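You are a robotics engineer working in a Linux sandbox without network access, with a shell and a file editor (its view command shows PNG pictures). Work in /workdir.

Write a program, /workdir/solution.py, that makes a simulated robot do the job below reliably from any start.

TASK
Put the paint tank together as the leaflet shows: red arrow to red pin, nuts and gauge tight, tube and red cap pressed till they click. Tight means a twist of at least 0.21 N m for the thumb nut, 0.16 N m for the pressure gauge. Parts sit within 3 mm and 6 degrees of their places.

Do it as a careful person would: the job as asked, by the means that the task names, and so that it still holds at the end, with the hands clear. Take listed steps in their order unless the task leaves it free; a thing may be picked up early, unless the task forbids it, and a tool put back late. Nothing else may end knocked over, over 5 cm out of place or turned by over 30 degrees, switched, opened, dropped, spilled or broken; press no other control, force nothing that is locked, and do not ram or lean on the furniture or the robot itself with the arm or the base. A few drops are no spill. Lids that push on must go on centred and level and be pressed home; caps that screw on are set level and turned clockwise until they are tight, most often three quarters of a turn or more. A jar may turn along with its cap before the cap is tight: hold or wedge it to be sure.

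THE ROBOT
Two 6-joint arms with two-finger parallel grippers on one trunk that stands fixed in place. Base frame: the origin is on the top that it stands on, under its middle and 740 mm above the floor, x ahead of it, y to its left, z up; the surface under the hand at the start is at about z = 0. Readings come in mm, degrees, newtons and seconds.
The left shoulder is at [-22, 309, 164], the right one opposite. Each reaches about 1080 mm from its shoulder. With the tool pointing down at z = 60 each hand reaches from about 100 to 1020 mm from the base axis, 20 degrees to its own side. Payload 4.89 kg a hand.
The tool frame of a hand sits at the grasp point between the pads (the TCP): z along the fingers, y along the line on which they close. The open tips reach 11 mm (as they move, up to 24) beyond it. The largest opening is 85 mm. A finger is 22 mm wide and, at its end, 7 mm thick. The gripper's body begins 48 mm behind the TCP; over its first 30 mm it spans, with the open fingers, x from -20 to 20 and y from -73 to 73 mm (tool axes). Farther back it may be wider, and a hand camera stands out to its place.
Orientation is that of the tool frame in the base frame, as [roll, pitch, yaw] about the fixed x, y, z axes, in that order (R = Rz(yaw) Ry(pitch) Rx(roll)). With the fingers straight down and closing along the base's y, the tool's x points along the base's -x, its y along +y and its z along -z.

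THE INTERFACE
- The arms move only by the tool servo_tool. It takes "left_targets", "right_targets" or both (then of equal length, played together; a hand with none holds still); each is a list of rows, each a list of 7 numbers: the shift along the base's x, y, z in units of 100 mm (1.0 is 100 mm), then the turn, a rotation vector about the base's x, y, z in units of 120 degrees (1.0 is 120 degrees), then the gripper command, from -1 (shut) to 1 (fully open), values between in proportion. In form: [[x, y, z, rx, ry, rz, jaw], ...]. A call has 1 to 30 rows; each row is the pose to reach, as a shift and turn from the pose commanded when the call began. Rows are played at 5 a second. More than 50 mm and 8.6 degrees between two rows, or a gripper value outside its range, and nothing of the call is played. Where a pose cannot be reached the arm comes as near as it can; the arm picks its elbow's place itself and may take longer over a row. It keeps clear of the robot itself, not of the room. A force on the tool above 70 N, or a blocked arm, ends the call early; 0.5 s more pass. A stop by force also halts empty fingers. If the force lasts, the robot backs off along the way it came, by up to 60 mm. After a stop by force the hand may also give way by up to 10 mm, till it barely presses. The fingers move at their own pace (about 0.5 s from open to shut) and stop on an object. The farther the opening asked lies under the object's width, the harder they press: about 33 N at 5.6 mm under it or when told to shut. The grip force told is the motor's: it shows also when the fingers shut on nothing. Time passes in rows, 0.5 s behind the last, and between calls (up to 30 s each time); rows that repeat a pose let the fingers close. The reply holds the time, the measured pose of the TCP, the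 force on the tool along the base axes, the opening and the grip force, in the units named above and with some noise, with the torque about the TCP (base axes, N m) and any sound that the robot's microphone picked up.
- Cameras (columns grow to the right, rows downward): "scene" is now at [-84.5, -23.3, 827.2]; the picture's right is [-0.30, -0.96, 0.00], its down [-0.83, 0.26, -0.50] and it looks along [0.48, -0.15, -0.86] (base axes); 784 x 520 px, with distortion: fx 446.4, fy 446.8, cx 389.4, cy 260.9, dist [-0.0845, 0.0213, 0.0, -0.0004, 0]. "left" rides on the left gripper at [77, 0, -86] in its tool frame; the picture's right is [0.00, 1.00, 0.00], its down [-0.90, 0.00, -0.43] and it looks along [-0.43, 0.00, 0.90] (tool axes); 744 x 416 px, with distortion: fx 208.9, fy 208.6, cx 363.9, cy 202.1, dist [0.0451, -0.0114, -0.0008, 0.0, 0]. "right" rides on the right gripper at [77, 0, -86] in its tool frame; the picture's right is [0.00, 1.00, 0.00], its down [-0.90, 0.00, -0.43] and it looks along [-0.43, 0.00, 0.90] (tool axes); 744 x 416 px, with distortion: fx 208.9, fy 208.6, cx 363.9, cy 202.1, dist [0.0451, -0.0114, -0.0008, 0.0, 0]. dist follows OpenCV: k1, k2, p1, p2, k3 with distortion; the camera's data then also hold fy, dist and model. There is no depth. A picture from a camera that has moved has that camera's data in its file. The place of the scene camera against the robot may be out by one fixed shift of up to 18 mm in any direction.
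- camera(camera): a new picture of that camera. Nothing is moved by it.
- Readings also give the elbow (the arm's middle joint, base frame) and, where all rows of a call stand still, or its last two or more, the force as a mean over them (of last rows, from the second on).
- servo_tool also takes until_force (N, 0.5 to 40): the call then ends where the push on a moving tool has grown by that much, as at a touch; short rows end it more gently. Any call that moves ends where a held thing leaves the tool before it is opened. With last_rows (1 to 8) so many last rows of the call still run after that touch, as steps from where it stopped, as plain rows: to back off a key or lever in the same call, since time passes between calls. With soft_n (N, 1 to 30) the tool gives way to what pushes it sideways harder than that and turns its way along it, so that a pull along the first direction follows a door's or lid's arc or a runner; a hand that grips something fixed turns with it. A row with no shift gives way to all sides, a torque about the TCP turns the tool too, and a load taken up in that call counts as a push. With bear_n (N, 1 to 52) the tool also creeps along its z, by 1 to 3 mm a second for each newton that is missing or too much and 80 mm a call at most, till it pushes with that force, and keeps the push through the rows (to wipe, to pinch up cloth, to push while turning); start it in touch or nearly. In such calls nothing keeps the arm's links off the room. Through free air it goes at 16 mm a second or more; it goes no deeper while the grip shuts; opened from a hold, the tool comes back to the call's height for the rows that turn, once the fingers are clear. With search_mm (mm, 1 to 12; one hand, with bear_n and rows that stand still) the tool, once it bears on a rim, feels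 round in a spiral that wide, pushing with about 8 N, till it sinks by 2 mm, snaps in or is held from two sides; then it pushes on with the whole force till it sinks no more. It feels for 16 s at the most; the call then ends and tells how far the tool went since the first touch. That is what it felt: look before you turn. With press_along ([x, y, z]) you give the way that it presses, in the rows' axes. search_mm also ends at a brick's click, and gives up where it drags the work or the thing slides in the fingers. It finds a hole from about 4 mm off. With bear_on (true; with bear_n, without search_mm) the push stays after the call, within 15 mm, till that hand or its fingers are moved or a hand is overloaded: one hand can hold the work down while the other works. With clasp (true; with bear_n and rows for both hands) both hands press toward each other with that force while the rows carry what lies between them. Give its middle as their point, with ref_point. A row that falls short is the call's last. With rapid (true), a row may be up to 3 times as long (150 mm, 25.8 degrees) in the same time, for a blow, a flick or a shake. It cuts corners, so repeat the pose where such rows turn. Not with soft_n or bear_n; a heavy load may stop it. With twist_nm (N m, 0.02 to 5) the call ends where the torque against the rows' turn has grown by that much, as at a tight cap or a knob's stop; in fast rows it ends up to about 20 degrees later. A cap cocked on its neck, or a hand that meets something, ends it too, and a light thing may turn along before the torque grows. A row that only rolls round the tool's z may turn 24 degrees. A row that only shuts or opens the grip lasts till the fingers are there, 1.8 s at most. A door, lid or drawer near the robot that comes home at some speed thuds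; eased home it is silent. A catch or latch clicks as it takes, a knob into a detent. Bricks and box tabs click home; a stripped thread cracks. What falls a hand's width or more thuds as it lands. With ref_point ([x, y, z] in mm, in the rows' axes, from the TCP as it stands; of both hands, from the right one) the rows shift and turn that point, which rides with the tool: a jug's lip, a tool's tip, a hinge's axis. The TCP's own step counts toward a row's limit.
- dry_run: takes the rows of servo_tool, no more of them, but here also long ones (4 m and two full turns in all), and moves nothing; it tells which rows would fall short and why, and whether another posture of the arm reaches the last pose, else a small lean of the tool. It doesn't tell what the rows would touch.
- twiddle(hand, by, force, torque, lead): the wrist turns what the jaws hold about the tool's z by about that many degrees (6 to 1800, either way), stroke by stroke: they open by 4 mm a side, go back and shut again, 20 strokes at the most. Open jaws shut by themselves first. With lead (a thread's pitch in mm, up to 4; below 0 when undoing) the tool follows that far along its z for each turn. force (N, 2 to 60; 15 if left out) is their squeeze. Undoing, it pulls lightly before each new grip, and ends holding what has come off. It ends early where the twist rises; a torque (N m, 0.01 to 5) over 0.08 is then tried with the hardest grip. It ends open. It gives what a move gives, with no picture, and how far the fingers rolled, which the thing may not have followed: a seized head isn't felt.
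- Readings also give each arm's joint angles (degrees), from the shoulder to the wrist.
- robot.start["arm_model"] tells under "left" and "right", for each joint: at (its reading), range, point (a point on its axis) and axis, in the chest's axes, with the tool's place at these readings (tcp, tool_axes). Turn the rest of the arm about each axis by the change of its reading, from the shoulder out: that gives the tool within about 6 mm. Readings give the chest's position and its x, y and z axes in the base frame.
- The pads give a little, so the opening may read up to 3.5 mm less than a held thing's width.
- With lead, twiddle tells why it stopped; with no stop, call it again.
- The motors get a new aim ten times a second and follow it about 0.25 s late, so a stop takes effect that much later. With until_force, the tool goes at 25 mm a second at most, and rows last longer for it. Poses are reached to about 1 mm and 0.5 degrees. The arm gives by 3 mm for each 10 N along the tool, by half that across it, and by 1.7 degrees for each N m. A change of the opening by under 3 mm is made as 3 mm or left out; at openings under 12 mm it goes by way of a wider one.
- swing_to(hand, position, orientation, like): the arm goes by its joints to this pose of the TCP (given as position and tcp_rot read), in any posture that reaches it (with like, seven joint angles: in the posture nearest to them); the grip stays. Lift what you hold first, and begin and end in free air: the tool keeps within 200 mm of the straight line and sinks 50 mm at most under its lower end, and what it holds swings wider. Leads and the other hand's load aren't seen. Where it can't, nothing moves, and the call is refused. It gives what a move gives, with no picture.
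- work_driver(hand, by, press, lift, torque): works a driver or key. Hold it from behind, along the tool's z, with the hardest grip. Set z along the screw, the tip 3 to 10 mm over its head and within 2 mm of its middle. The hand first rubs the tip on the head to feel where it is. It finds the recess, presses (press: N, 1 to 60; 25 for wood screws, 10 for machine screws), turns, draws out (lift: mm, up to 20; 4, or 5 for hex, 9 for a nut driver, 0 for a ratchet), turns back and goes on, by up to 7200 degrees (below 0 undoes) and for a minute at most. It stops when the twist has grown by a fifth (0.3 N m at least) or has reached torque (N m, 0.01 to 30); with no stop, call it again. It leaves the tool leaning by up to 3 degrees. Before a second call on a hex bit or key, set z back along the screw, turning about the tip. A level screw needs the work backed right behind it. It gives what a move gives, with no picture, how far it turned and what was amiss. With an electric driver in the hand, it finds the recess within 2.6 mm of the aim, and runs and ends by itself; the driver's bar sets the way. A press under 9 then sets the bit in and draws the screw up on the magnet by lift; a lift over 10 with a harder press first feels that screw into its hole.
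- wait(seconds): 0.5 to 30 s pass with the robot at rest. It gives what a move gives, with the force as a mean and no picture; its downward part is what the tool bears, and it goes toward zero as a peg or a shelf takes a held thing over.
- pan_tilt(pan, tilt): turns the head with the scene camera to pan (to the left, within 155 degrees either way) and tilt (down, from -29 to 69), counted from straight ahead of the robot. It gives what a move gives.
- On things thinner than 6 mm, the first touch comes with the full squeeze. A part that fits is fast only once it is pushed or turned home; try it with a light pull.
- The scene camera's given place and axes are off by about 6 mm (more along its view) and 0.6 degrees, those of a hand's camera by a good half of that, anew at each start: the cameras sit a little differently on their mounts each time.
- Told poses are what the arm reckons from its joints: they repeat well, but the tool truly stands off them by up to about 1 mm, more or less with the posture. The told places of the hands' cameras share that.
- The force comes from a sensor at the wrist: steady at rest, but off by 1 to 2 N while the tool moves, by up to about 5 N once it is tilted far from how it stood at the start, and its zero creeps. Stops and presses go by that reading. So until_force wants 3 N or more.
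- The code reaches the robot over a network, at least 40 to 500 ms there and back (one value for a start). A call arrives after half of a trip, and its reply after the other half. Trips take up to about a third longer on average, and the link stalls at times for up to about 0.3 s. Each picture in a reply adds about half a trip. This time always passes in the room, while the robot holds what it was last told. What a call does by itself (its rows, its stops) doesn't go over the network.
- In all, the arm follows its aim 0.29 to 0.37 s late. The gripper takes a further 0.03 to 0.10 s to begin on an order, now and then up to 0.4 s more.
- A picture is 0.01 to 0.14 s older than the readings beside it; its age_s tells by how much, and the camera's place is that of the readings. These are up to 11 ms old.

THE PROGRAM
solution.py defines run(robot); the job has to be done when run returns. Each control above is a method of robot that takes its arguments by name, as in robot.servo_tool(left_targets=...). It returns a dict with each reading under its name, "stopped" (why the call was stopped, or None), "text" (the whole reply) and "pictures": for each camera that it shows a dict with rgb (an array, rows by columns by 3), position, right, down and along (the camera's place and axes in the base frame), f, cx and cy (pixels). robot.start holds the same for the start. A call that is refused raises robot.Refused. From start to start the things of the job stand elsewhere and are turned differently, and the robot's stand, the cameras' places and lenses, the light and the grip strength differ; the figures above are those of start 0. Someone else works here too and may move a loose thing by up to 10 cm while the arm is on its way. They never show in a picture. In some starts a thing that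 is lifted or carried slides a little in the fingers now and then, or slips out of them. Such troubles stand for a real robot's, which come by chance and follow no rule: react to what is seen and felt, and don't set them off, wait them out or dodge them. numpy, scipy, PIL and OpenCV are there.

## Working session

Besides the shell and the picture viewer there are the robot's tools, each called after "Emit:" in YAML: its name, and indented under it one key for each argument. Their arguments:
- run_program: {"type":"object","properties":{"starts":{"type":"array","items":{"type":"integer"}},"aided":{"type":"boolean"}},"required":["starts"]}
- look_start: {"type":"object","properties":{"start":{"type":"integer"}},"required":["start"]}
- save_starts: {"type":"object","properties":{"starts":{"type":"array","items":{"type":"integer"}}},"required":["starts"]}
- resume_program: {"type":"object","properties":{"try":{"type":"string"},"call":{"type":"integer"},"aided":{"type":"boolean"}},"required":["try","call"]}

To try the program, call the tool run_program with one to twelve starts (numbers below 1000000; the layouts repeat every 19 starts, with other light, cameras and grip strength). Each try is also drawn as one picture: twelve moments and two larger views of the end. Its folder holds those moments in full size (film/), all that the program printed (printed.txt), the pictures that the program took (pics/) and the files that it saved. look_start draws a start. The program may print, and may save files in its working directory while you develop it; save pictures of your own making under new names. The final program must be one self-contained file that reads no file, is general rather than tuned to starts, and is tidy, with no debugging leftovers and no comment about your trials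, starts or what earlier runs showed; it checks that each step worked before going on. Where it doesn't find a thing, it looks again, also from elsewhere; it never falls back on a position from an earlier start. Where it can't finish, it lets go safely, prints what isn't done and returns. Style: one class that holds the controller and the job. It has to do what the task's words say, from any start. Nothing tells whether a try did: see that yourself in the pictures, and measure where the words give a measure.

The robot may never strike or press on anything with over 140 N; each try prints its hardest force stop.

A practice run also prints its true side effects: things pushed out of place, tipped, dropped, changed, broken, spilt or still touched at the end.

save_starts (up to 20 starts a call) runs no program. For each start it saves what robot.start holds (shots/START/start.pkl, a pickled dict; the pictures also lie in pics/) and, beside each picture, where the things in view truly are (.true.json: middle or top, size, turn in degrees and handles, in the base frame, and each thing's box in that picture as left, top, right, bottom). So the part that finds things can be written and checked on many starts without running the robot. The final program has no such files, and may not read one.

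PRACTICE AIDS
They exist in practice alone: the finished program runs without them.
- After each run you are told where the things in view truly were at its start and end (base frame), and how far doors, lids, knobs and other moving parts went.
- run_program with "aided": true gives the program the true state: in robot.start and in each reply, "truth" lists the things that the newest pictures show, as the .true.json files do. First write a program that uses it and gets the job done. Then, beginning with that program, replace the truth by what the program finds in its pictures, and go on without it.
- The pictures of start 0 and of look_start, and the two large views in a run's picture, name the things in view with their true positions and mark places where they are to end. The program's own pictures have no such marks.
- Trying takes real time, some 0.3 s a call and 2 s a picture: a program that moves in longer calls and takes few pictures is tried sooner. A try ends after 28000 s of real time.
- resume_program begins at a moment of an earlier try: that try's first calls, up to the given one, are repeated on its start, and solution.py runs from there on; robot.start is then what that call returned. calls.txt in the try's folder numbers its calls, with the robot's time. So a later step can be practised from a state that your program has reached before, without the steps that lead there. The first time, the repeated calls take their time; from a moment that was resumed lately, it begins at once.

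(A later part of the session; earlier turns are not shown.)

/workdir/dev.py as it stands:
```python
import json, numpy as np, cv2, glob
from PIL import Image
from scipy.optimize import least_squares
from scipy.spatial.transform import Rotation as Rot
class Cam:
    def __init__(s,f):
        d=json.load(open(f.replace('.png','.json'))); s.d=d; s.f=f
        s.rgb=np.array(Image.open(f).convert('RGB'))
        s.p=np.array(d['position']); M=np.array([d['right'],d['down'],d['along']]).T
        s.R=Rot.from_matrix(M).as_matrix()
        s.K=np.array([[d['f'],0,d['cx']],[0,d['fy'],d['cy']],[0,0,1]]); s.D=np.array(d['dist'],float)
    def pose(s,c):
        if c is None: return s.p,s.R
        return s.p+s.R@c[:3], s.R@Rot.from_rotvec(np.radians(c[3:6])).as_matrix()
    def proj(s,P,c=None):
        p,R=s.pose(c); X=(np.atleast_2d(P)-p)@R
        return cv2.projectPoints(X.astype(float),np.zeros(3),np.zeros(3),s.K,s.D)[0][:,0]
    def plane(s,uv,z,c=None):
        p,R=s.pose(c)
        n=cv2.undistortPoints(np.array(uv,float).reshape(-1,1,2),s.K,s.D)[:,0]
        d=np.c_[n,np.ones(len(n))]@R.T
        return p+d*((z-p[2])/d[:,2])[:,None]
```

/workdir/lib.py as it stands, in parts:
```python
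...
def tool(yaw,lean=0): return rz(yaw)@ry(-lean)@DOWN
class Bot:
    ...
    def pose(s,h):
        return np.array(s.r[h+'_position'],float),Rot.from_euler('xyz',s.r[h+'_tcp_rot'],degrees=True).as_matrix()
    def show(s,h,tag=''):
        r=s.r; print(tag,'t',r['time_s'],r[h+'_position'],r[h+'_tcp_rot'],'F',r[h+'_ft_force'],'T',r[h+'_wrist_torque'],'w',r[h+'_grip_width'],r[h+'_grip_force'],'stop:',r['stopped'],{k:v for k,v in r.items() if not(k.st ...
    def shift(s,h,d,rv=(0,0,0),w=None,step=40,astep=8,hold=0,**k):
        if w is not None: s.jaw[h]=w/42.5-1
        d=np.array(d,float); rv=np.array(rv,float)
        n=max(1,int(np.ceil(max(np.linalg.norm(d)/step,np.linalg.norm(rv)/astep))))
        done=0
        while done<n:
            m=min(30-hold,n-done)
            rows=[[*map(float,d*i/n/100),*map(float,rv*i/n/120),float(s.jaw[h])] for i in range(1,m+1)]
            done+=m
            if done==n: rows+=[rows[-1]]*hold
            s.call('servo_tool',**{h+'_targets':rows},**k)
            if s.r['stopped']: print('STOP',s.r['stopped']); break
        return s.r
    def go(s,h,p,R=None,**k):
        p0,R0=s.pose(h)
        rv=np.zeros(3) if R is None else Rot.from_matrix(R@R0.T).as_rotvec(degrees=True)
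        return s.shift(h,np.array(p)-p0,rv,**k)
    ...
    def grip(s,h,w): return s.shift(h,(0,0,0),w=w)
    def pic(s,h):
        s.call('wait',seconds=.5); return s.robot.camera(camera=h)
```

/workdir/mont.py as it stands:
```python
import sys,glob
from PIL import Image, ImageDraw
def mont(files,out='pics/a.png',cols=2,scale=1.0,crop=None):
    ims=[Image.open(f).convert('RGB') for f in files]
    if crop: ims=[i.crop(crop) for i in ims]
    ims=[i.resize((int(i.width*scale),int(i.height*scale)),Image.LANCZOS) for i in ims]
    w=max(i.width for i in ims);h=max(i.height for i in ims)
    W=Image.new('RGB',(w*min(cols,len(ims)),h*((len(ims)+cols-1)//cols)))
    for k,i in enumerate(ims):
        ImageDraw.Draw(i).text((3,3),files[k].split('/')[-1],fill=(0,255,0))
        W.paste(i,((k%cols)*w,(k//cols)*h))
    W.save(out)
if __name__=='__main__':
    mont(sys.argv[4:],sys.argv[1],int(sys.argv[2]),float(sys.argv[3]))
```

Emit:
run_program:
  starts: [0]

```text
start 0: the program ran to its end; ended at 57 s after 45 calls; force stops 0; side effects: none; picture: runs/004_start0/film.png
truly, at the start (base frame, mm): tank liner middle [452.0, -336.0, 51.0], turned -94.0 degrees; rubber gasket middle [298.0, -346.0, 4.0], turned -95.0 degrees; tank cover middle [416.0, 100.0, 20.0], turned 95.0 degrees; thumb nut middle [118.0, -73.0, 8.0], turned -32.0 degrees; thumb nut middle [221.0, 14.0, 8.0], turned 167.0 degrees; thumb nut middle [281.0, 128.0, 8.0], turned -12.0 degrees; thumb nut middle [281.0, -5.0, 8.0], turned -165.0 degrees; pressure gauge middle [476.0, -448.0, 49.0], turned -113.0 degrees; pickup tube middle [541.0, -475.0, 77.0], turned -113.0 degrees; regulator cap middle [241.0, -479.0, 10.0], turned -131.0 degrees; paint tank middle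 [328.0, -145.0, 71.0], turned -90.0 degrees; fitting block middle [508.0, -461.0, 20.0], turned -113.0 degrees; leaflet middle [645.0, -176.0, 133.0], turned -89.0 degrees
truly, at the end (base frame, mm): tank liner middle [452.0, -336.0, 51.0], turned -94.0 degrees; rubber gasket middle [298.0, -346.0, 4.0], turned -95.0 degrees; tank cover middle [416.0, 100.0, 20.0], turned 95.0 degrees; thumb nut middle [118.0, -73.0, 8.0], turned -32.0 degrees; thumb nut middle [221.0, 14.0, 8.0], turned 167.0 degrees; thumb nut middle [281.0, 128.0, 8.0], turned -12.0 degrees; thumb nut middle [281.0, -5.0, 8.0], turned -165.0 degrees; pressure gauge middle [476.0, -448.0, 49.0], turned -113.0 degrees; pickup tube middle [541.0, -475.0, 77.0], turned -113.0 degrees; regulator cap middle [241.0, -479.0, 10.0], turned -131.0 degrees; red scrap tray middle [378.0, 285.0, 14.0], turned -90.0 degrees; paint tank middle [328.0, -145.0, 71.0], turned -90.0 degrees; mangled spike middle [258.0, 460.0, 46.0], turned -90.0 degrees; fitting block middle [508.0, -461.0, 20.0], turned -113.0 degrees; leaflet middle [645.0, -176.0, 133.0], turned -89.0 degrees
.1, 59.7] [179.9, -0.2, 180.0] F [0.2, -0.2, 0.5] T [0.03, 0.03, -0.01] w 0.0 26.3 stop: None {}
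STOP stopped in row 14 (left hand): the force on the tool changed by as much as was asked; the commanded pose now lies on the row's line, as far along as the tool got
table t 45.5 [200.0, 128.0, 24.3] [179.9, -0.3, 180.0] F [0.2, -0.1, 0.6] T [-0.05, 0.0, 0.01] w 0.0 26.1 stop: stopped in row 14 (left hand): the force on the tool changed by as much as was asked; the commanded pose now lies on the row's line, as far along as the tool got {'stopped in row 14 (left hand)': "the force on the tool changed by as much as was asked; the commanded pose now lies on the row's line, as far along as the tool got"}
 t 46.6 [200.0, 128.0, 24.4] [179.9, -0.3, 180.0] F [0.3, -0.2, 0.4] T [-0.03, 0.03, 0.01] w 0.0 26.3 stop: None {}
 t 47.5 [200.2, 128.1, 44.3] [179.9, -0.3, 180.0] F [0.1, -0.4, 0.0] T [0.04, 0.02, 0.0] w 28.1 0.0 stop: None {}
STOP stopped in row 9 (left hand): the force on the tool changed by as much as was asked; the commanded pose now lies on the row's line, as far along as the tool got
table t 49.9 [200.3, 127.7, 24.2] [179.9, -0.3, 180.0] F [0.2, -0.1, 1.0] T [-0.01, 0.0, 0.02] w 28.1 0.6 stop: stopped in row 9 (left hand): the force on the tool changed by as much as was asked; the commanded pose now lies on the row's line, as far along as the tool got {'stopped in row 9 (left hand)': "the force on the tool changed by as much as was asked; the commanded pose now lies on the row's line, as far along as the tool got"}
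 t 50.9 [200.3, 127.7, 24.2] [179.9, -0.3, 180.0] F [-0.2, -0.2, 0.7] T [0.03, -0.02, 0.01] w 28.1 0.1 stop: None {}
 t 51.8 [200.1, 127.7, 43.9] [180.0, -0.3, 180.0] F [-0.2, 0.3, -0.1] T [-0.06, -0.03, -0.02] w 50.0 0.1 stop: None {}
STOP stopped in row 10 (left hand): the force on the tool changed by as much as was asked; the commanded pose now lies on the row's line, as far along as the tool got
table t 54.4 [200.2, 127.5, 21.4] [179.9, -0.3, 180.0] F [0.1, 0.4, 1.0] T [-0.05, 0.05, 0.0] w 50.0 0.1 stop: stopped in row 10 (left hand): the force on the tool changed by as much as was asked; the commanded pose now lies on the row's line, as far along as the tool got {'stopped in row 10 (left hand)': "the force on the tool changed by as much as was asked; the commanded pose now lies on the row's line, as far along as the tool got"}
 t 55.4 [200.2, 127.5, 21.5] [179.9, -0.3, 180.0] F [0.0, -0.1, 0.9] T [0.03, 0.05, 0.0] w 50.0 0.1 stop: None {}
```

```bash
cd /workdir; grep -v '^left_\|^chest\|^head' runs/004_start0/printed.txt | cut -c1-230 | head -30; python3 -c "
from mont import *
f=sorted(glob.glob('runs/004_start0/pics/*.png'))[3:]
print(f)
mont(f[2:],'pics/a.png',2,1.0)"
```

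```text
 t 6.2 [399.8, -399.8, 260.3] [-179.9, 45.2, 90.2] F [0.6, -0.3, 0.6] T [0.18, 0.06, -0.05] w 85.2 0.1 stop: None {}
time_s: 6.2
right_position: [399.8, -399.8, 260.3]
right_tcp_rot: [-179.9, 45.2, 90.2]
right_ft_force: [0.6, -0.3, 0.6]
right_wrist_torque: [0.18, 0.06, -0.05]
right_grip_width: 85.2
right_grip_force: 0.1
right_joint angles: [9.4, -13.9, 0.0, 123.2, 100.1, 134.4, 103.0]
right_elbow: [-42.0, -430.1, 577.1]
 t 8.9 [399.8, -399.8, 260.2] [-179.8, 45.2, 90.3] F [0.6, -0.3, 0.7] T [0.2, 0.06, -0.05] w 0.0 26.4 stop: None {}
STOP stopped in row 11 (right hand): the force on the tool changed by as much as was asked; the commanded pose now lies on the row's line, as far along as the tool got
wall t 14.3 [400.2, -535.7, 260.1] [-179.8, 45.2, 90.3] F [1.3, 0.8, 1.2] T [0.2, 0.08, -0.05] w 0.0 26.6 stop: stopped in row 11 (right hand): the force on the tool changed by as much as was asked; the commanded pose now lies on 
 71.0]
right_elbow: [-73.0, -381.1, 565.9]
right joints allow a turn about the tool's z of: [100.0, -240.0]
stopped in row 11 (right hand): the force on the tool changed by as much as was asked; the commanded pose now lies on the row's line, as far along as the tool got
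 t 42.1 [199.8, 128.1, 59.7] [179.9, -0.2, 180.0] F [0.2, -0.2, 0.5] T [0.03, 0.03, -0.01] w 0.0 26.3 stop: None {}
STOP stopped in row 14 (left hand): the force on the tool changed by as much as was asked; the commanded pose now lies on the row's line, as far along as the tool got
table t 45.5 [200.0, 128.0, 24.3] [179.9, -0.3, 180.0] F [0.2, -0.1, 0.6] T [-0.05, 0.0, 0.01] w 0.0 26.1 stop: stopped in row 14 (left hand): the force on the tool changed by as much as was asked; the commanded pose now lies on t
 t 46.6 [200.0, 128.0, 24.4] [179.9, -0.3, 180.0] F [0.3, -0.2, 0.4] T [-0.03, 0.03, 0.01] w 0.0 26.3 stop: None {}
 t 47.5 [200.2, 128.1, 44.3] [179.9, -0.3, 180.0] F [0.1, -0.4, 0.0] T [0.04, 0.02, 0.0] w 28.1 0.0 stop: None {}
STOP stopped in row 9 (left hand): the force on the tool changed by as much as was asked; the commanded pose now lies on the row's line, as far along as the tool got
table t 49.9 [200.3, 127.7, 24.2] [179.9, -0.3, 180.0] F [0.2, -0.1, 1.0] T [-0.01, 0.0, 0.02] w 28.1 0.6 stop: stopped in row 9 (left hand): the force on the tool changed by as much as was asked; the commanded pose now lies on th
 t 50.9 [200.3, 127.7, 24.2] [179.9, -0.3, 180.0] F [-0.2, -0.2, 0.7] T [0.03, -0.02, 0.01] w 28.1 0.1 stop: None {}
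 t 51.8 [200.1, 127.7, 43.9] [180.0, -0.3, 180.0] F [-0.2, 0.3, -0.1] T [-0.06, -0.03, -0.02] w 50.0 0.1 stop: None {}
STOP stopped in row 10 (left hand): the force on the tool changed by as much as was asked; the commanded pose now lies on the row's line, as far along as the tool got
table t 54.4 [200.2, 127.5, 21.4] [179.9, -0.3, 180.0] F [0.1, 0.4, 1.0] T [-0.05, 0.05, 0.0] w 50.0 0.1 stop: stopped in row 10 (left hand): the force on the tool changed by as much as was asked; the commanded pose now lies on th
 t 55.4 [200.2, 127.5, 21.5] [179.9, -0.3, 180.0] F [0.0, -0.1, 0.9] T [0.03, 0.05, 0.0] w 50.0 0.1 stop: None {}
['runs/004_start0/pics/006_right.png', 'runs/004_start0/pics/011_right.png', 'runs/004_start0/pics/018_right.png', 'runs/004_start0/pics/021_right.png', 'runs/004_start0/pics/026_right.png', 'runs/004_start0/pics/030_right.png', 'runs/004_start0/pics/033_right.png', 'runs/004_start0/pics/038_left.png', 'runs/004_start0/pics/042_left.png']
```

View /workdir/pics/a.png

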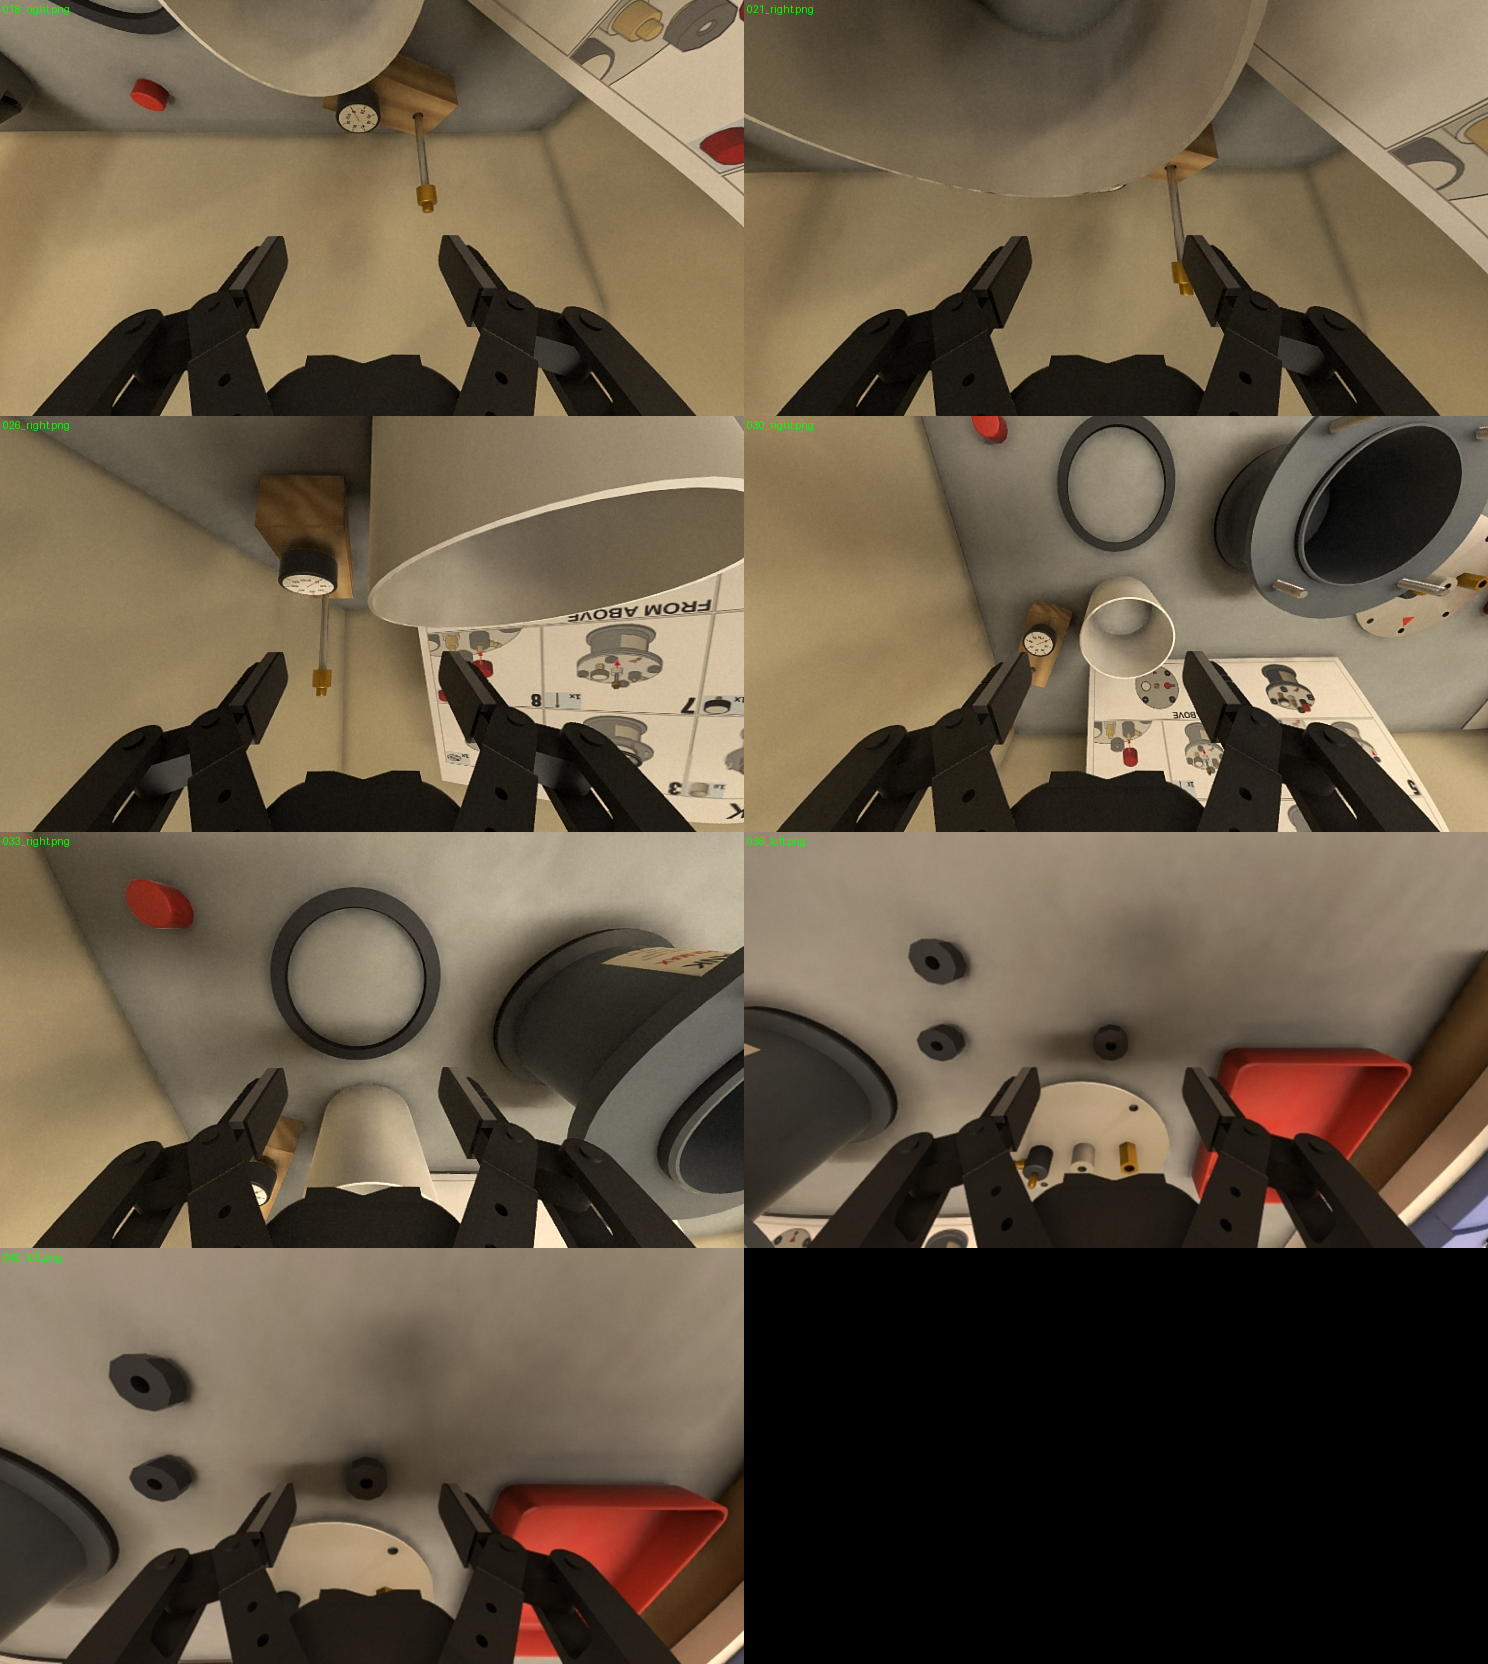

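```bash
cd /workdir; cat > fit0.py <<'E'
from dev import *
from scipy.ndimage import map_coordinates, gaussian_filter
def circ(c,r,n=90):
    a=np.linspace(0,2*np.pi,n,endpoint=False); return np.c_[c[0]+r*np.cos(a),c[1]+r*np.sin(a),np.full(n,c[2])]
def edges(cam,P,cal,rng,sign):
    g=gaussian_filter(np.log(cam.rgb.astype(float).mean(2)+10),.6)
    uv=cam.proj(P,cal); t=np.roll(uv,-1,0)-np.roll(uv,1,0); n=np.c_[t[:,1],-t[:,0]]; n/=np.linalg.norm(n,axis=1)[:,None]
    n*=np.sign(((uv-uv.mean(0))*n).sum())
    s=np.arange(-rng,rng+.01,.25); Q=uv[:,None]+s[None,:,None]*n[:,None]
    v=map_coordinates(g,[Q[...,1],Q[...,0]],order=3,mode='nearest'); d=np.gradient(v,axis=1)*4
    d=np.abs(d) if sign==0 else d*sign
    k=d.argmax(1); ok=(k>0)&(k<len(s)-1)&(d.max(1)>.025)&(uv[:,0]>3)&(uv[:,0]<740)&(uv[:,1]>3)&(uv[:,1]<232)
    k=np.clip(k,1,len(s)-2); i=np.arange(len(k)); a,b,c=d[i,k-1],d[i,k],d[i,k+1]
    off=s[k]+.25*.5*(a-c)/np.minimum(a-2*b+c,-1e-9)
    return ok,uv+off[:,None]*n,n
def fit(C,model,x0,names,rngs=(4,3,2,1.5),prior=None):
    x=np.r_[np.zeros(6),x0]
    for rng in rngs:
        obs=[(cam,j,*edges(cam,P,x[:6],rng,sg)) for cam in C for j,(P,sg) in enumerate(model(x[6:]))]
        def res(x):
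            M=model(x[6:]); r=[(((cam.proj(M[j][0],x[:6])-e)*n).sum(1))[ok] for cam,j,ok,e,n in obs]
            return np.concatenate(r+[x[:3]/3,x[3:6]/.3]+([prior(x[6:])] if prior else []))
        s=least_squares(res,x,loss='soft_l1',f_scale=.3); x=s.x
    print('cal',x[:6].round(2),'mad',np.median(abs(s.fun)).round(3)); print({k:float(round(v,2)) for k,v in zip(names,x[6:])}); return x
if __name__=='__main__':
    C=[Cam('runs/003_start0/pics/%03d_left.png'%n) for n in (4,8,12,16)]+[Cam('runs/004_start0/pics/038_left.png')][:0]
    def model(x):
        cx,cy,yaw,z,R,rh,rp,zb,rb,Rp,zp,rpo=x
        def at(r,a,z): return (cx+r*np.cos(np.radians(a+yaw)),cy+r*np.sin(np.radians(a+yaw)),z)
        return [(circ((cx,cy,z),92),0)]+[(circ(at(R,a,z),rh,20),1) for a in (45,135,225,315)]+[(circ(at(R,0,z),rp,20),1),(circ((cx,cy,zb),rb,20),1),(circ(at(Rp,90,zp),rpo,20),1)]
    fit(C,model,[416,101,5.1,7,77,4.6,4,27,4,46,28,5],'cx cy yaw z R rh rp zb rb Rp zp rpo'.split())
    C=[Cam('runs/003_start0/pics/%03d_right.png'%n) for n in (21,24,28,32)]+[Cam('runs/004_start0/pics/030_right.png')]
    def model(x):
        cx,cy,z,zc,rc,zf=x
        return [(circ((cx,cy,z),92),0),(circ((cx,cy,zc),rc),1),(circ((cx,cy,zf),rc),-1)]
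    x=fit(C,model,[328,-145,112,116,55,8],'cx cy z zc rc zf'.split(),rngs=(8,6,4,3,2,1.5))
    cal=x[:6]
    C=[Cam('runs/004_start0/pics/%03d_right.png'%n) for n in (30,33)]+[Cam('runs/003_start0/pics/000_right.png')]
    def model(x):
        cx,cy,ro,ri=x
        return [(circ((cx,cy,8),ro),1),(circ((cx,cy,8),ri),-1)]
    fit(C,model,[298,-346,70,58],'cx cy ro ri'.split())
E
python3 fit0.py
```

```text
cal [-1.36  1.21 -4.57 -0.13 -0.17  0.03] mad 0.165
{'cx': 415.96, 'cy': 101.24, 'yaw': 5.01, 'z': 6.57, 'R': 79.58, 'rh': 4.32, 'rp': 4.22, 'zb': 26.92, 'rb': 4.04, 'Rp': 47.32, 'zp': 28.95, 'rpo': 5.06}
cal [0.53 2.39 3.5  0.03 0.14 0.54] mad 0.13
{'cx': 328.08, 'cy': -144.83, 'z': 112.54, 'zc': 118.7, 'rc': 54.8, 'zf': 12.97}
cal [ 0.15  0.18 -0.09 -0.06  0.29  0.44] mad 0.286
{'cx': 294.26, 'cy': -345.85, 'ro': 70.48, 'ri': 57.72}
```

```bash
cd /workdir; python3 - <<'E'
s=open('lib.py').read()
s=s.replace("'stop:',r['stopped'],{k:v for k,v in r.items() if not(k.startswith(('left','right','chest','head')) or k in('text','pictures','stopped','time_s','truth'))})","[l[:260] for l in r['text'].split('\\n') if not l.startswith(('left_','right_','left joints','right joints','chest','head','time_s','stopped in row'))])")
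s=s.replace("print('STOP',s.r['stopped'])","print('STOP',s.r['stopped'][:200].replace('the commanded pose now lies on the row\\'s line, as far along as the tool got',''))")
open('lib.py','w').write(s)
E
cat > solution.py <<'E'
import sys; sys.path.insert(0,'/workdir')
from lib import *
def run(robot):
    b=Bot(robot); h='right'
    b.go('left',(388,250,370))
    b.go(h,(452,-283.5,300),tool(0),w=25)
    b.go(h,(452,-283.5,150)); b.pic(h)
    b.go(h,(452,-283.5,112),step=15); b.grip(h,0); b.show(h,'liner grip'); b.pic(h)
    b.go(h,(452,-283.5,280),step=25); b.pic(h); b.show(h,'lifted')
    b.go(h,(328,-92.5,280),step=25); b.go(h,(328,-92.5,236),step=15); b.pic(h); robot.camera(camera='scene')
    b.shift(h,(0,0,-110),step=5,until_force=4); b.show(h,'liner down'); b.pic(h)
    b.shift(h,(0,0,1)); b.grip(h,14); b.show(h,'released'); b.shift(h,(0,0,60)); b.pic(h)
    b.go(h,(362,-346,220),tool(90),w=30)
    b.go(h,(362,-346,60)); b.pic(h)
    b.go(h,(362,-346,27),step=10); b.grip(h,6); b.show(h,'gasket grip'); b.pic(h)
    b.go(h,(362,-346,200),step=25); b.pic(h); b.show(h,'lifted'); robot.camera(camera='scene')
    b.go(h,(392,-145,200),step=25);b.go(h,(392,-145,170),step=15); b.pic(h); robot.camera(camera='scene')
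    b.shift(h,(0,0,-40),step=3,until_force=4); b.show(h,'gasket down'); b.pic(h)
    b.shift(h,(0,0,1)); b.grip(h,18); b.show(h,'released'); b.shift(h,(0,0,60)); b.pic(h)
    b.go(h,(340,-145,220),tool(0,10),w=85); b.pic(h)
E
```

```text
(no output)
```

Emit:
run_program:
  starts: [0]

```text
start 0: the program ran to its end; ended at 61 s after 53 calls; force stops 0; side effects: none; picture: runs/005_start0/film.png
truly, at the start (base frame, mm): tank liner middle [452.0, -336.0, 51.0], turned -94.0 degrees; rubber gasket middle [298.0, -346.0, 4.0], turned -95.0 degrees; tank cover middle [416.0, 100.0, 20.0], turned 95.0 degrees; thumb nut middle [118.0, -73.0, 8.0], turned -32.0 degrees; thumb nut middle [221.0, 14.0, 8.0], turned 167.0 degrees; thumb nut middle [281.0, 128.0, 8.0], turned -12.0 degrees; thumb nut middle [281.0, -5.0, 8.0], turned -165.0 degrees; pressure gauge middle [476.0, -448.0, 49.0], turned -113.0 degrees; pickup tube middle [541.0, -475.0, 77.0], turned -113.0 degrees; regulator cap middle [241.0, -479.0, 10.0], turned -131.0 degrees; paint tank middle [328.0, -145.0, 71.0], turned -90.0 degrees; fitting block middle [508.0, -461.0, 20.0], turned -113.0 degrees; leaflet middle [645.0, -176.0, 133.0], turned -89.0 degrees
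truly, at the end (base frame, mm): tank liner middle [328.0, -140.0, 65.0], turned -93.0 degrees; rubber gasket middle [328.0, -144.0, 116.0], turned -97.0 degrees; tank cover middle [416.0, 100.0, 20.0], turned 95.0 degrees; thumb nut middle [118.0, -73.0, 8.0], turned -32.0 degrees; thumb nut middle [221.0, 14.0, 8.0], turned 167.0 degrees; thumb nut middle [281.0, 128.0, 8.0], turned -12.0 degrees; thumb nut middle [281.0, -5.0, 8.0], turned -165.0 degrees; pressure gauge middle [476.0, -448.0, 49.0], turned -113.0 degrees; pickup tube middle [541.0, -475.0, 77.0], turned -113.0 degrees; regulator cap middle [241.0, -479.0, 10.0], turned -131.0 degrees; paint tank middle [328.0, -145.0, 71.0], turned -90.0 degrees; leaflet middle [645.0, -176.0, 133.0], turned -89.0 degrees; red scrap tray middle [378.0, 285.0, 14.0], turned -90.0 degrees; mangled spike middle [438.0, 460.0, 46.0], turned -90.0 degrees; mangled spike middle [258.0, 460.0, 46.0], turned -90.0 degrees; fitting block middle [508.0, -461.0, 20.0], turned -113.0 degrees
liner grip t 8.7 [452.3, -283.5, 112.6] [-179.5, 0.2, -179.9] F [0.0, -0.3, 2.3] T [-0.26, 0.0, 0.0] w 5.2 30.8 []
lifted t 13.1 [451.7, -283.2, 279.4] [-180.0, 0.2, -179.9] F [0.1, 0.2, -0.8] T [0.01, 0.02, -0.01] w 4.8 30.3 []
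STOP stopped in row 21 (right hand): the force on the tool changed by as much as was asked; 
liner down t 23.6 [328.8, -92.7, 142.5] [-180.0, 0.2, -179.9] F [0.1, -0.5, 0.7] T [0.03, 0.01, 0.01] w 4.8 30.2 []
released t 26.8 [328.6, -92.9, 143.4] [-180.0, 0.2, -179.9] F [0.3, -0.2, 0.1] T [0.04, 0.04, 0.02] w 14.0 0.0 []
gasket grip t 37.7 [361.9, -346.2, 27.2] [-179.9, -0.3, -90.3] F [0.7, 0.0, 0.5] T [-0.01, 0.06, 0.01] w 11.6 27.5 []
lifted t 42.1 [361.9, -346.3, 199.8] [-179.9, -0.3, -90.3] F [-0.1, -0.2, -0.1] T [0.04, -0.04, 0.01] w 11.6 27.9 []
STOP stopped in row 12 (right hand): the force on the tool changed by as much as was asked; 
gasket down t 50.3 [393.2, -145.5, 142.7] [-179.9, -0.3, -90.2] F [-1.9, -1.4, 5.4] T [-0.11, 0.26, 0.08] w 11.6 28.2 []
released t 53.9 [392.6, -145.4, 143.5] [-179.8, -0.2, -90.3] F [0.0, -0.1, -0.2] T [0.03, 0.01, 0.0] w 17.6 0.0 []
```

```bash
cd /workdir; python3 -c "
from mont import *
f=[x for x in sorted(glob.glob('runs/005_start0/pics/*.png'))[3:] if 'right' in x]
print([x[-13:-10] for x in f])
mont(f,'pics/a.png',3,0.95,(100,0,630,380))"
```

```text
['006', '010', '014', '019', '024', '030', '035', '039', '043', '048', '052', '058', '062']
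```

View /workdir/pics/a.png

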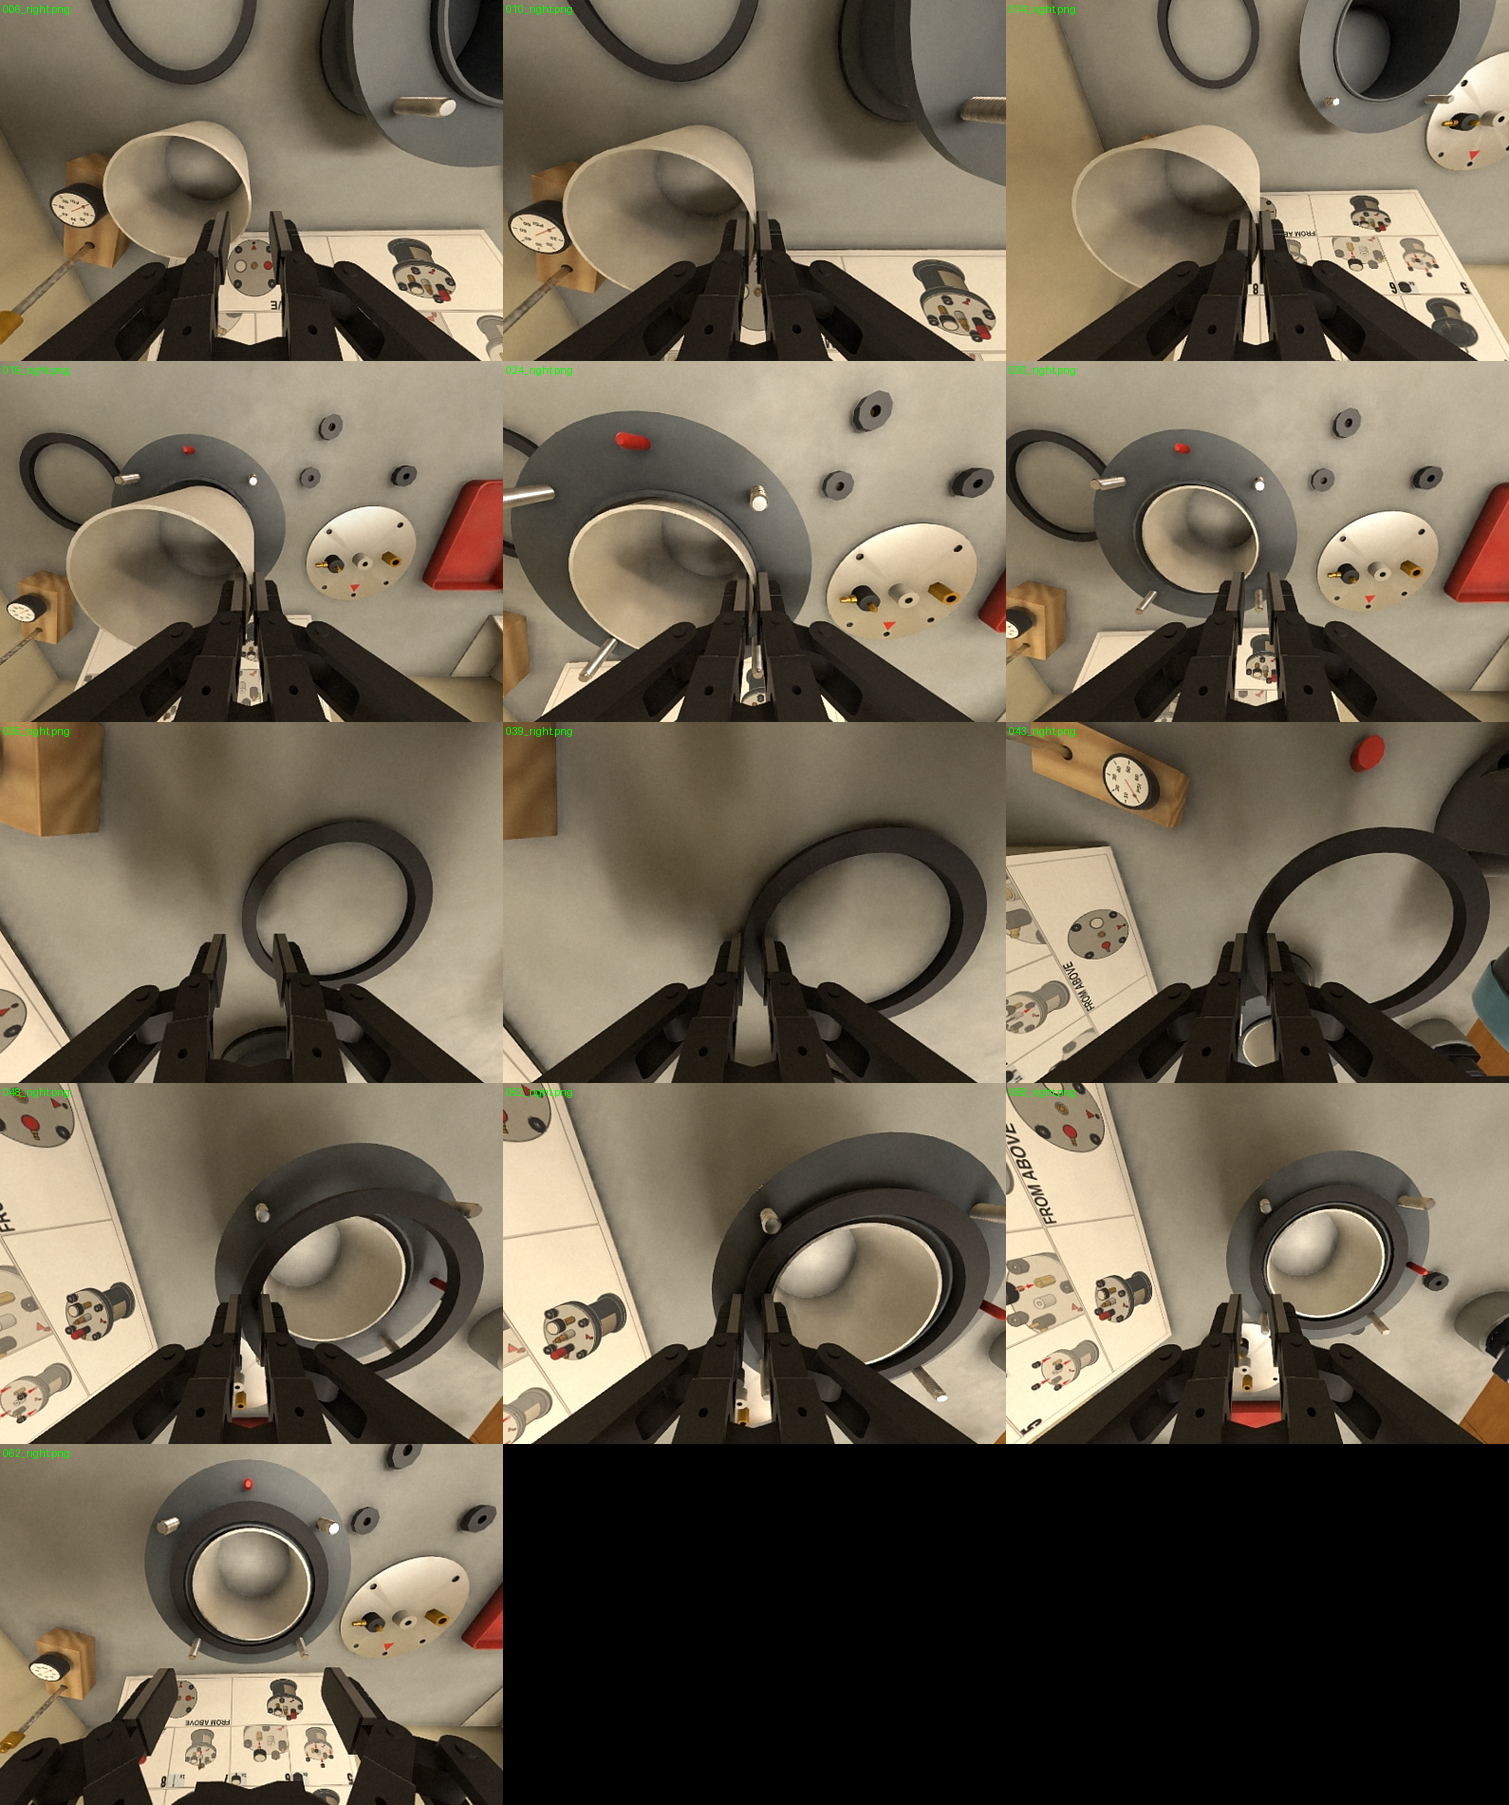

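```bash
cd /workdir
python3 -c "
from dev import *
import fit0
for f in ['runs/005_start0/pics/006_right.png','runs/005_start0/pics/014_right.png','runs/005_start0/pics/062_right.png']: print(json.load(open(f.replace('png','json')))['position'])
c=Cam('runs/005_start0/pics/006_right.png'); im=cv2.resize(c.rgb,None,fx=4,fy=4,interpolation=cv2.INTER_CUBIC)
cal=np.array([1.2,0,-.2,-1,0,0])
for z,r in [(102,53.5),(102,51),(0,46)]:
    for u in c.proj(fit0.circ((452,-336,z),r,60),cal): cv2.circle(im,tuple(int(v) for v in (u+.5)*4),1,(0,255,0),-1)
a=im[440:1160,780:1580]
c=Cam('runs/005_start0/pics/062_right.png'); im=cv2.resize(c.rgb,None,fx=4,fy=4,interpolation=cv2.INTER_CUBIC)
for z,r in [(118,55),(120,70),(112,92)]:
    for u in c.proj(fit0.circ((328,-145,z),r,60),cal): cv2.circle(im,tuple(int(v) for v in (u+.5)*4),1,(0,255,0),-1)
Image.fromarray(np.hstack([a,im[200:920,1060:1860]])).save('pics/a.png')
"
```

```text
[374.4, -283.4, 235.7]
[374.2, -282.5, 364.8]
[248.8, -145.5, 290.7]
```

View /workdir/pics/a.png

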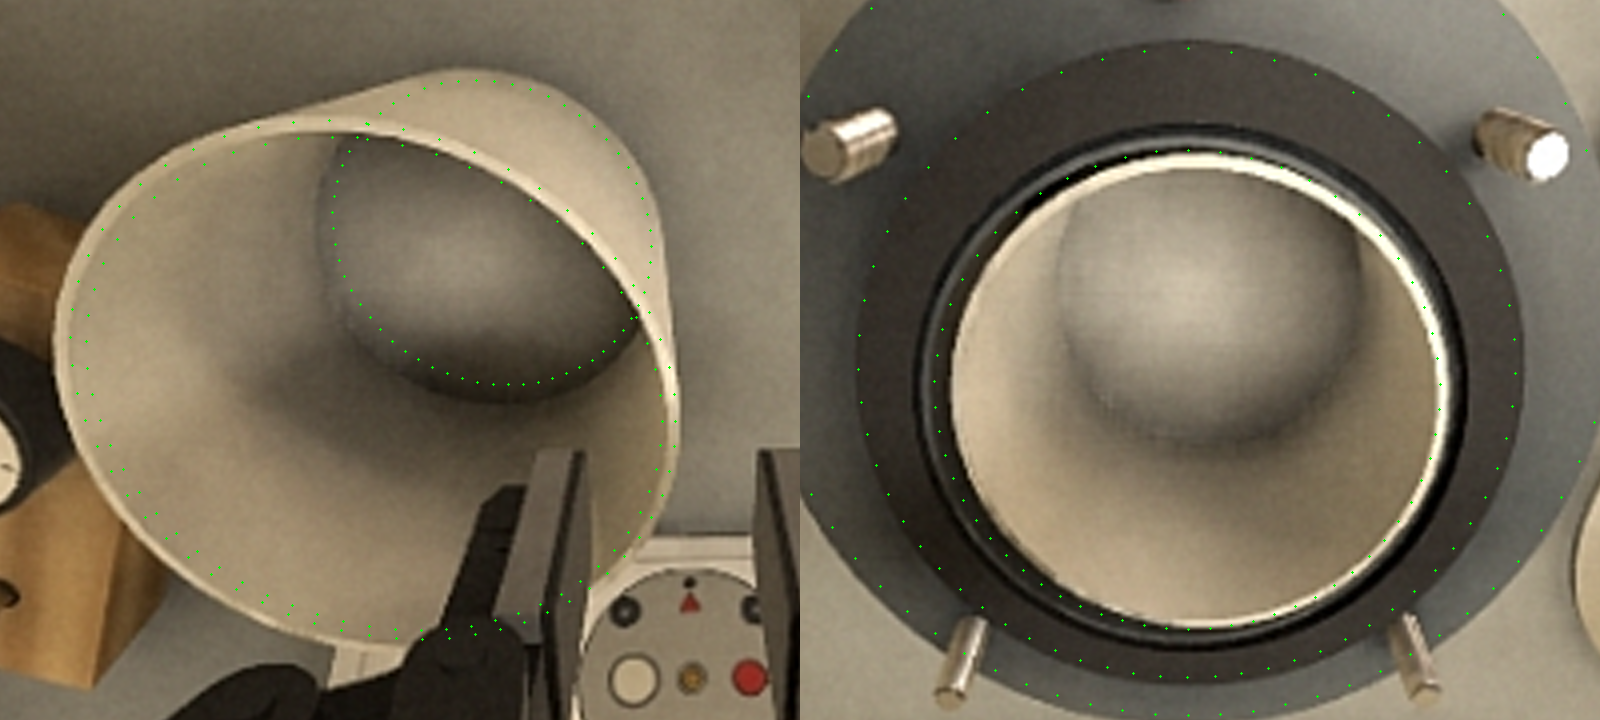

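```bash
cd /workdir; cat >> lib.py <<'E'
    def truth(s,*names,cam='scene'):
        r=s.robot.camera(camera=cam)
        for t in r.get('truth',{}).get('things',[]) if isinstance(r.get('truth'),dict) else r.get('truth',[]):
            if any(n in t['name'] for n in names): print('   TRUE',{k:v for k,v in t.items() if k!='box'})
E
cat > solution.py <<'E'
import sys; sys.path.insert(0,'/workdir')
from lib import *
def run(robot):
    b=Bot(robot); h='right'
    b.go('left',(388,250,370))
    b.go(h,(452,-336,250),tool(0),w=85)
    b.go(h,(452,-336,125))
    b.shift(h,(0,0,-50),step=3,until_force=3); b.show(h,'open fingers touch rim'); b.truth('liner',cam=h)
    z=b.pose(h)[0][2]
    b.shift(h,(0,0,3)); b.grip(h,70); b.go(h,(452,-336,z-4)); b.show(h); b.grip(h,85); b.show(h,'inside grip'); b.truth('liner',cam=h)
    b.shift(h,(0,0,20),step=10); b.show(h,'up'); b.truth('liner',cam=h)
    b.shift(h,(0,0,-20),step=5,until_force=3); b.grip(h,50); b.go(h,(452,-336,170)); b.truth('liner',cam=h)
    b.go(h,(452,-283.5,150),w=25)
    b.go(h,(452,-283.5,108),step=15); b.grip(h,0); b.show(h,'liner grip'); b.truth('liner',cam=h)
    b.go(h,(452,-283.5,280),step=25); b.show(h,'lifted'); b.truth('liner',cam=h)
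    b.go(h,(328,-92.5,280),step=25); b.go(h,(328,-92.5,236),step=15); b.truth('liner',cam=h)
    b.shift(h,(0,0,-110),step=5,until_force=4); b.show(h,'liner down'); b.truth('liner',cam=h)
    b.shift(h,(0,0,1)); b.grip(h,14); b.show(h,'released'); b.truth('liner',cam=h); b.shift(h,(0,0,60)); b.truth('liner',cam=h)
    b.go(h,(328,-145,200),w=50); b.go(h,(328,-145,z+20),step=10,until_force=3); b.grip(h,85); b.show(h,'spread'); b.truth('liner',cam=h)
    b.grip(h,50); b.go(h,(328,-145,200)); b.truth('liner',cam=h)
E
```

```text
(no output)
```

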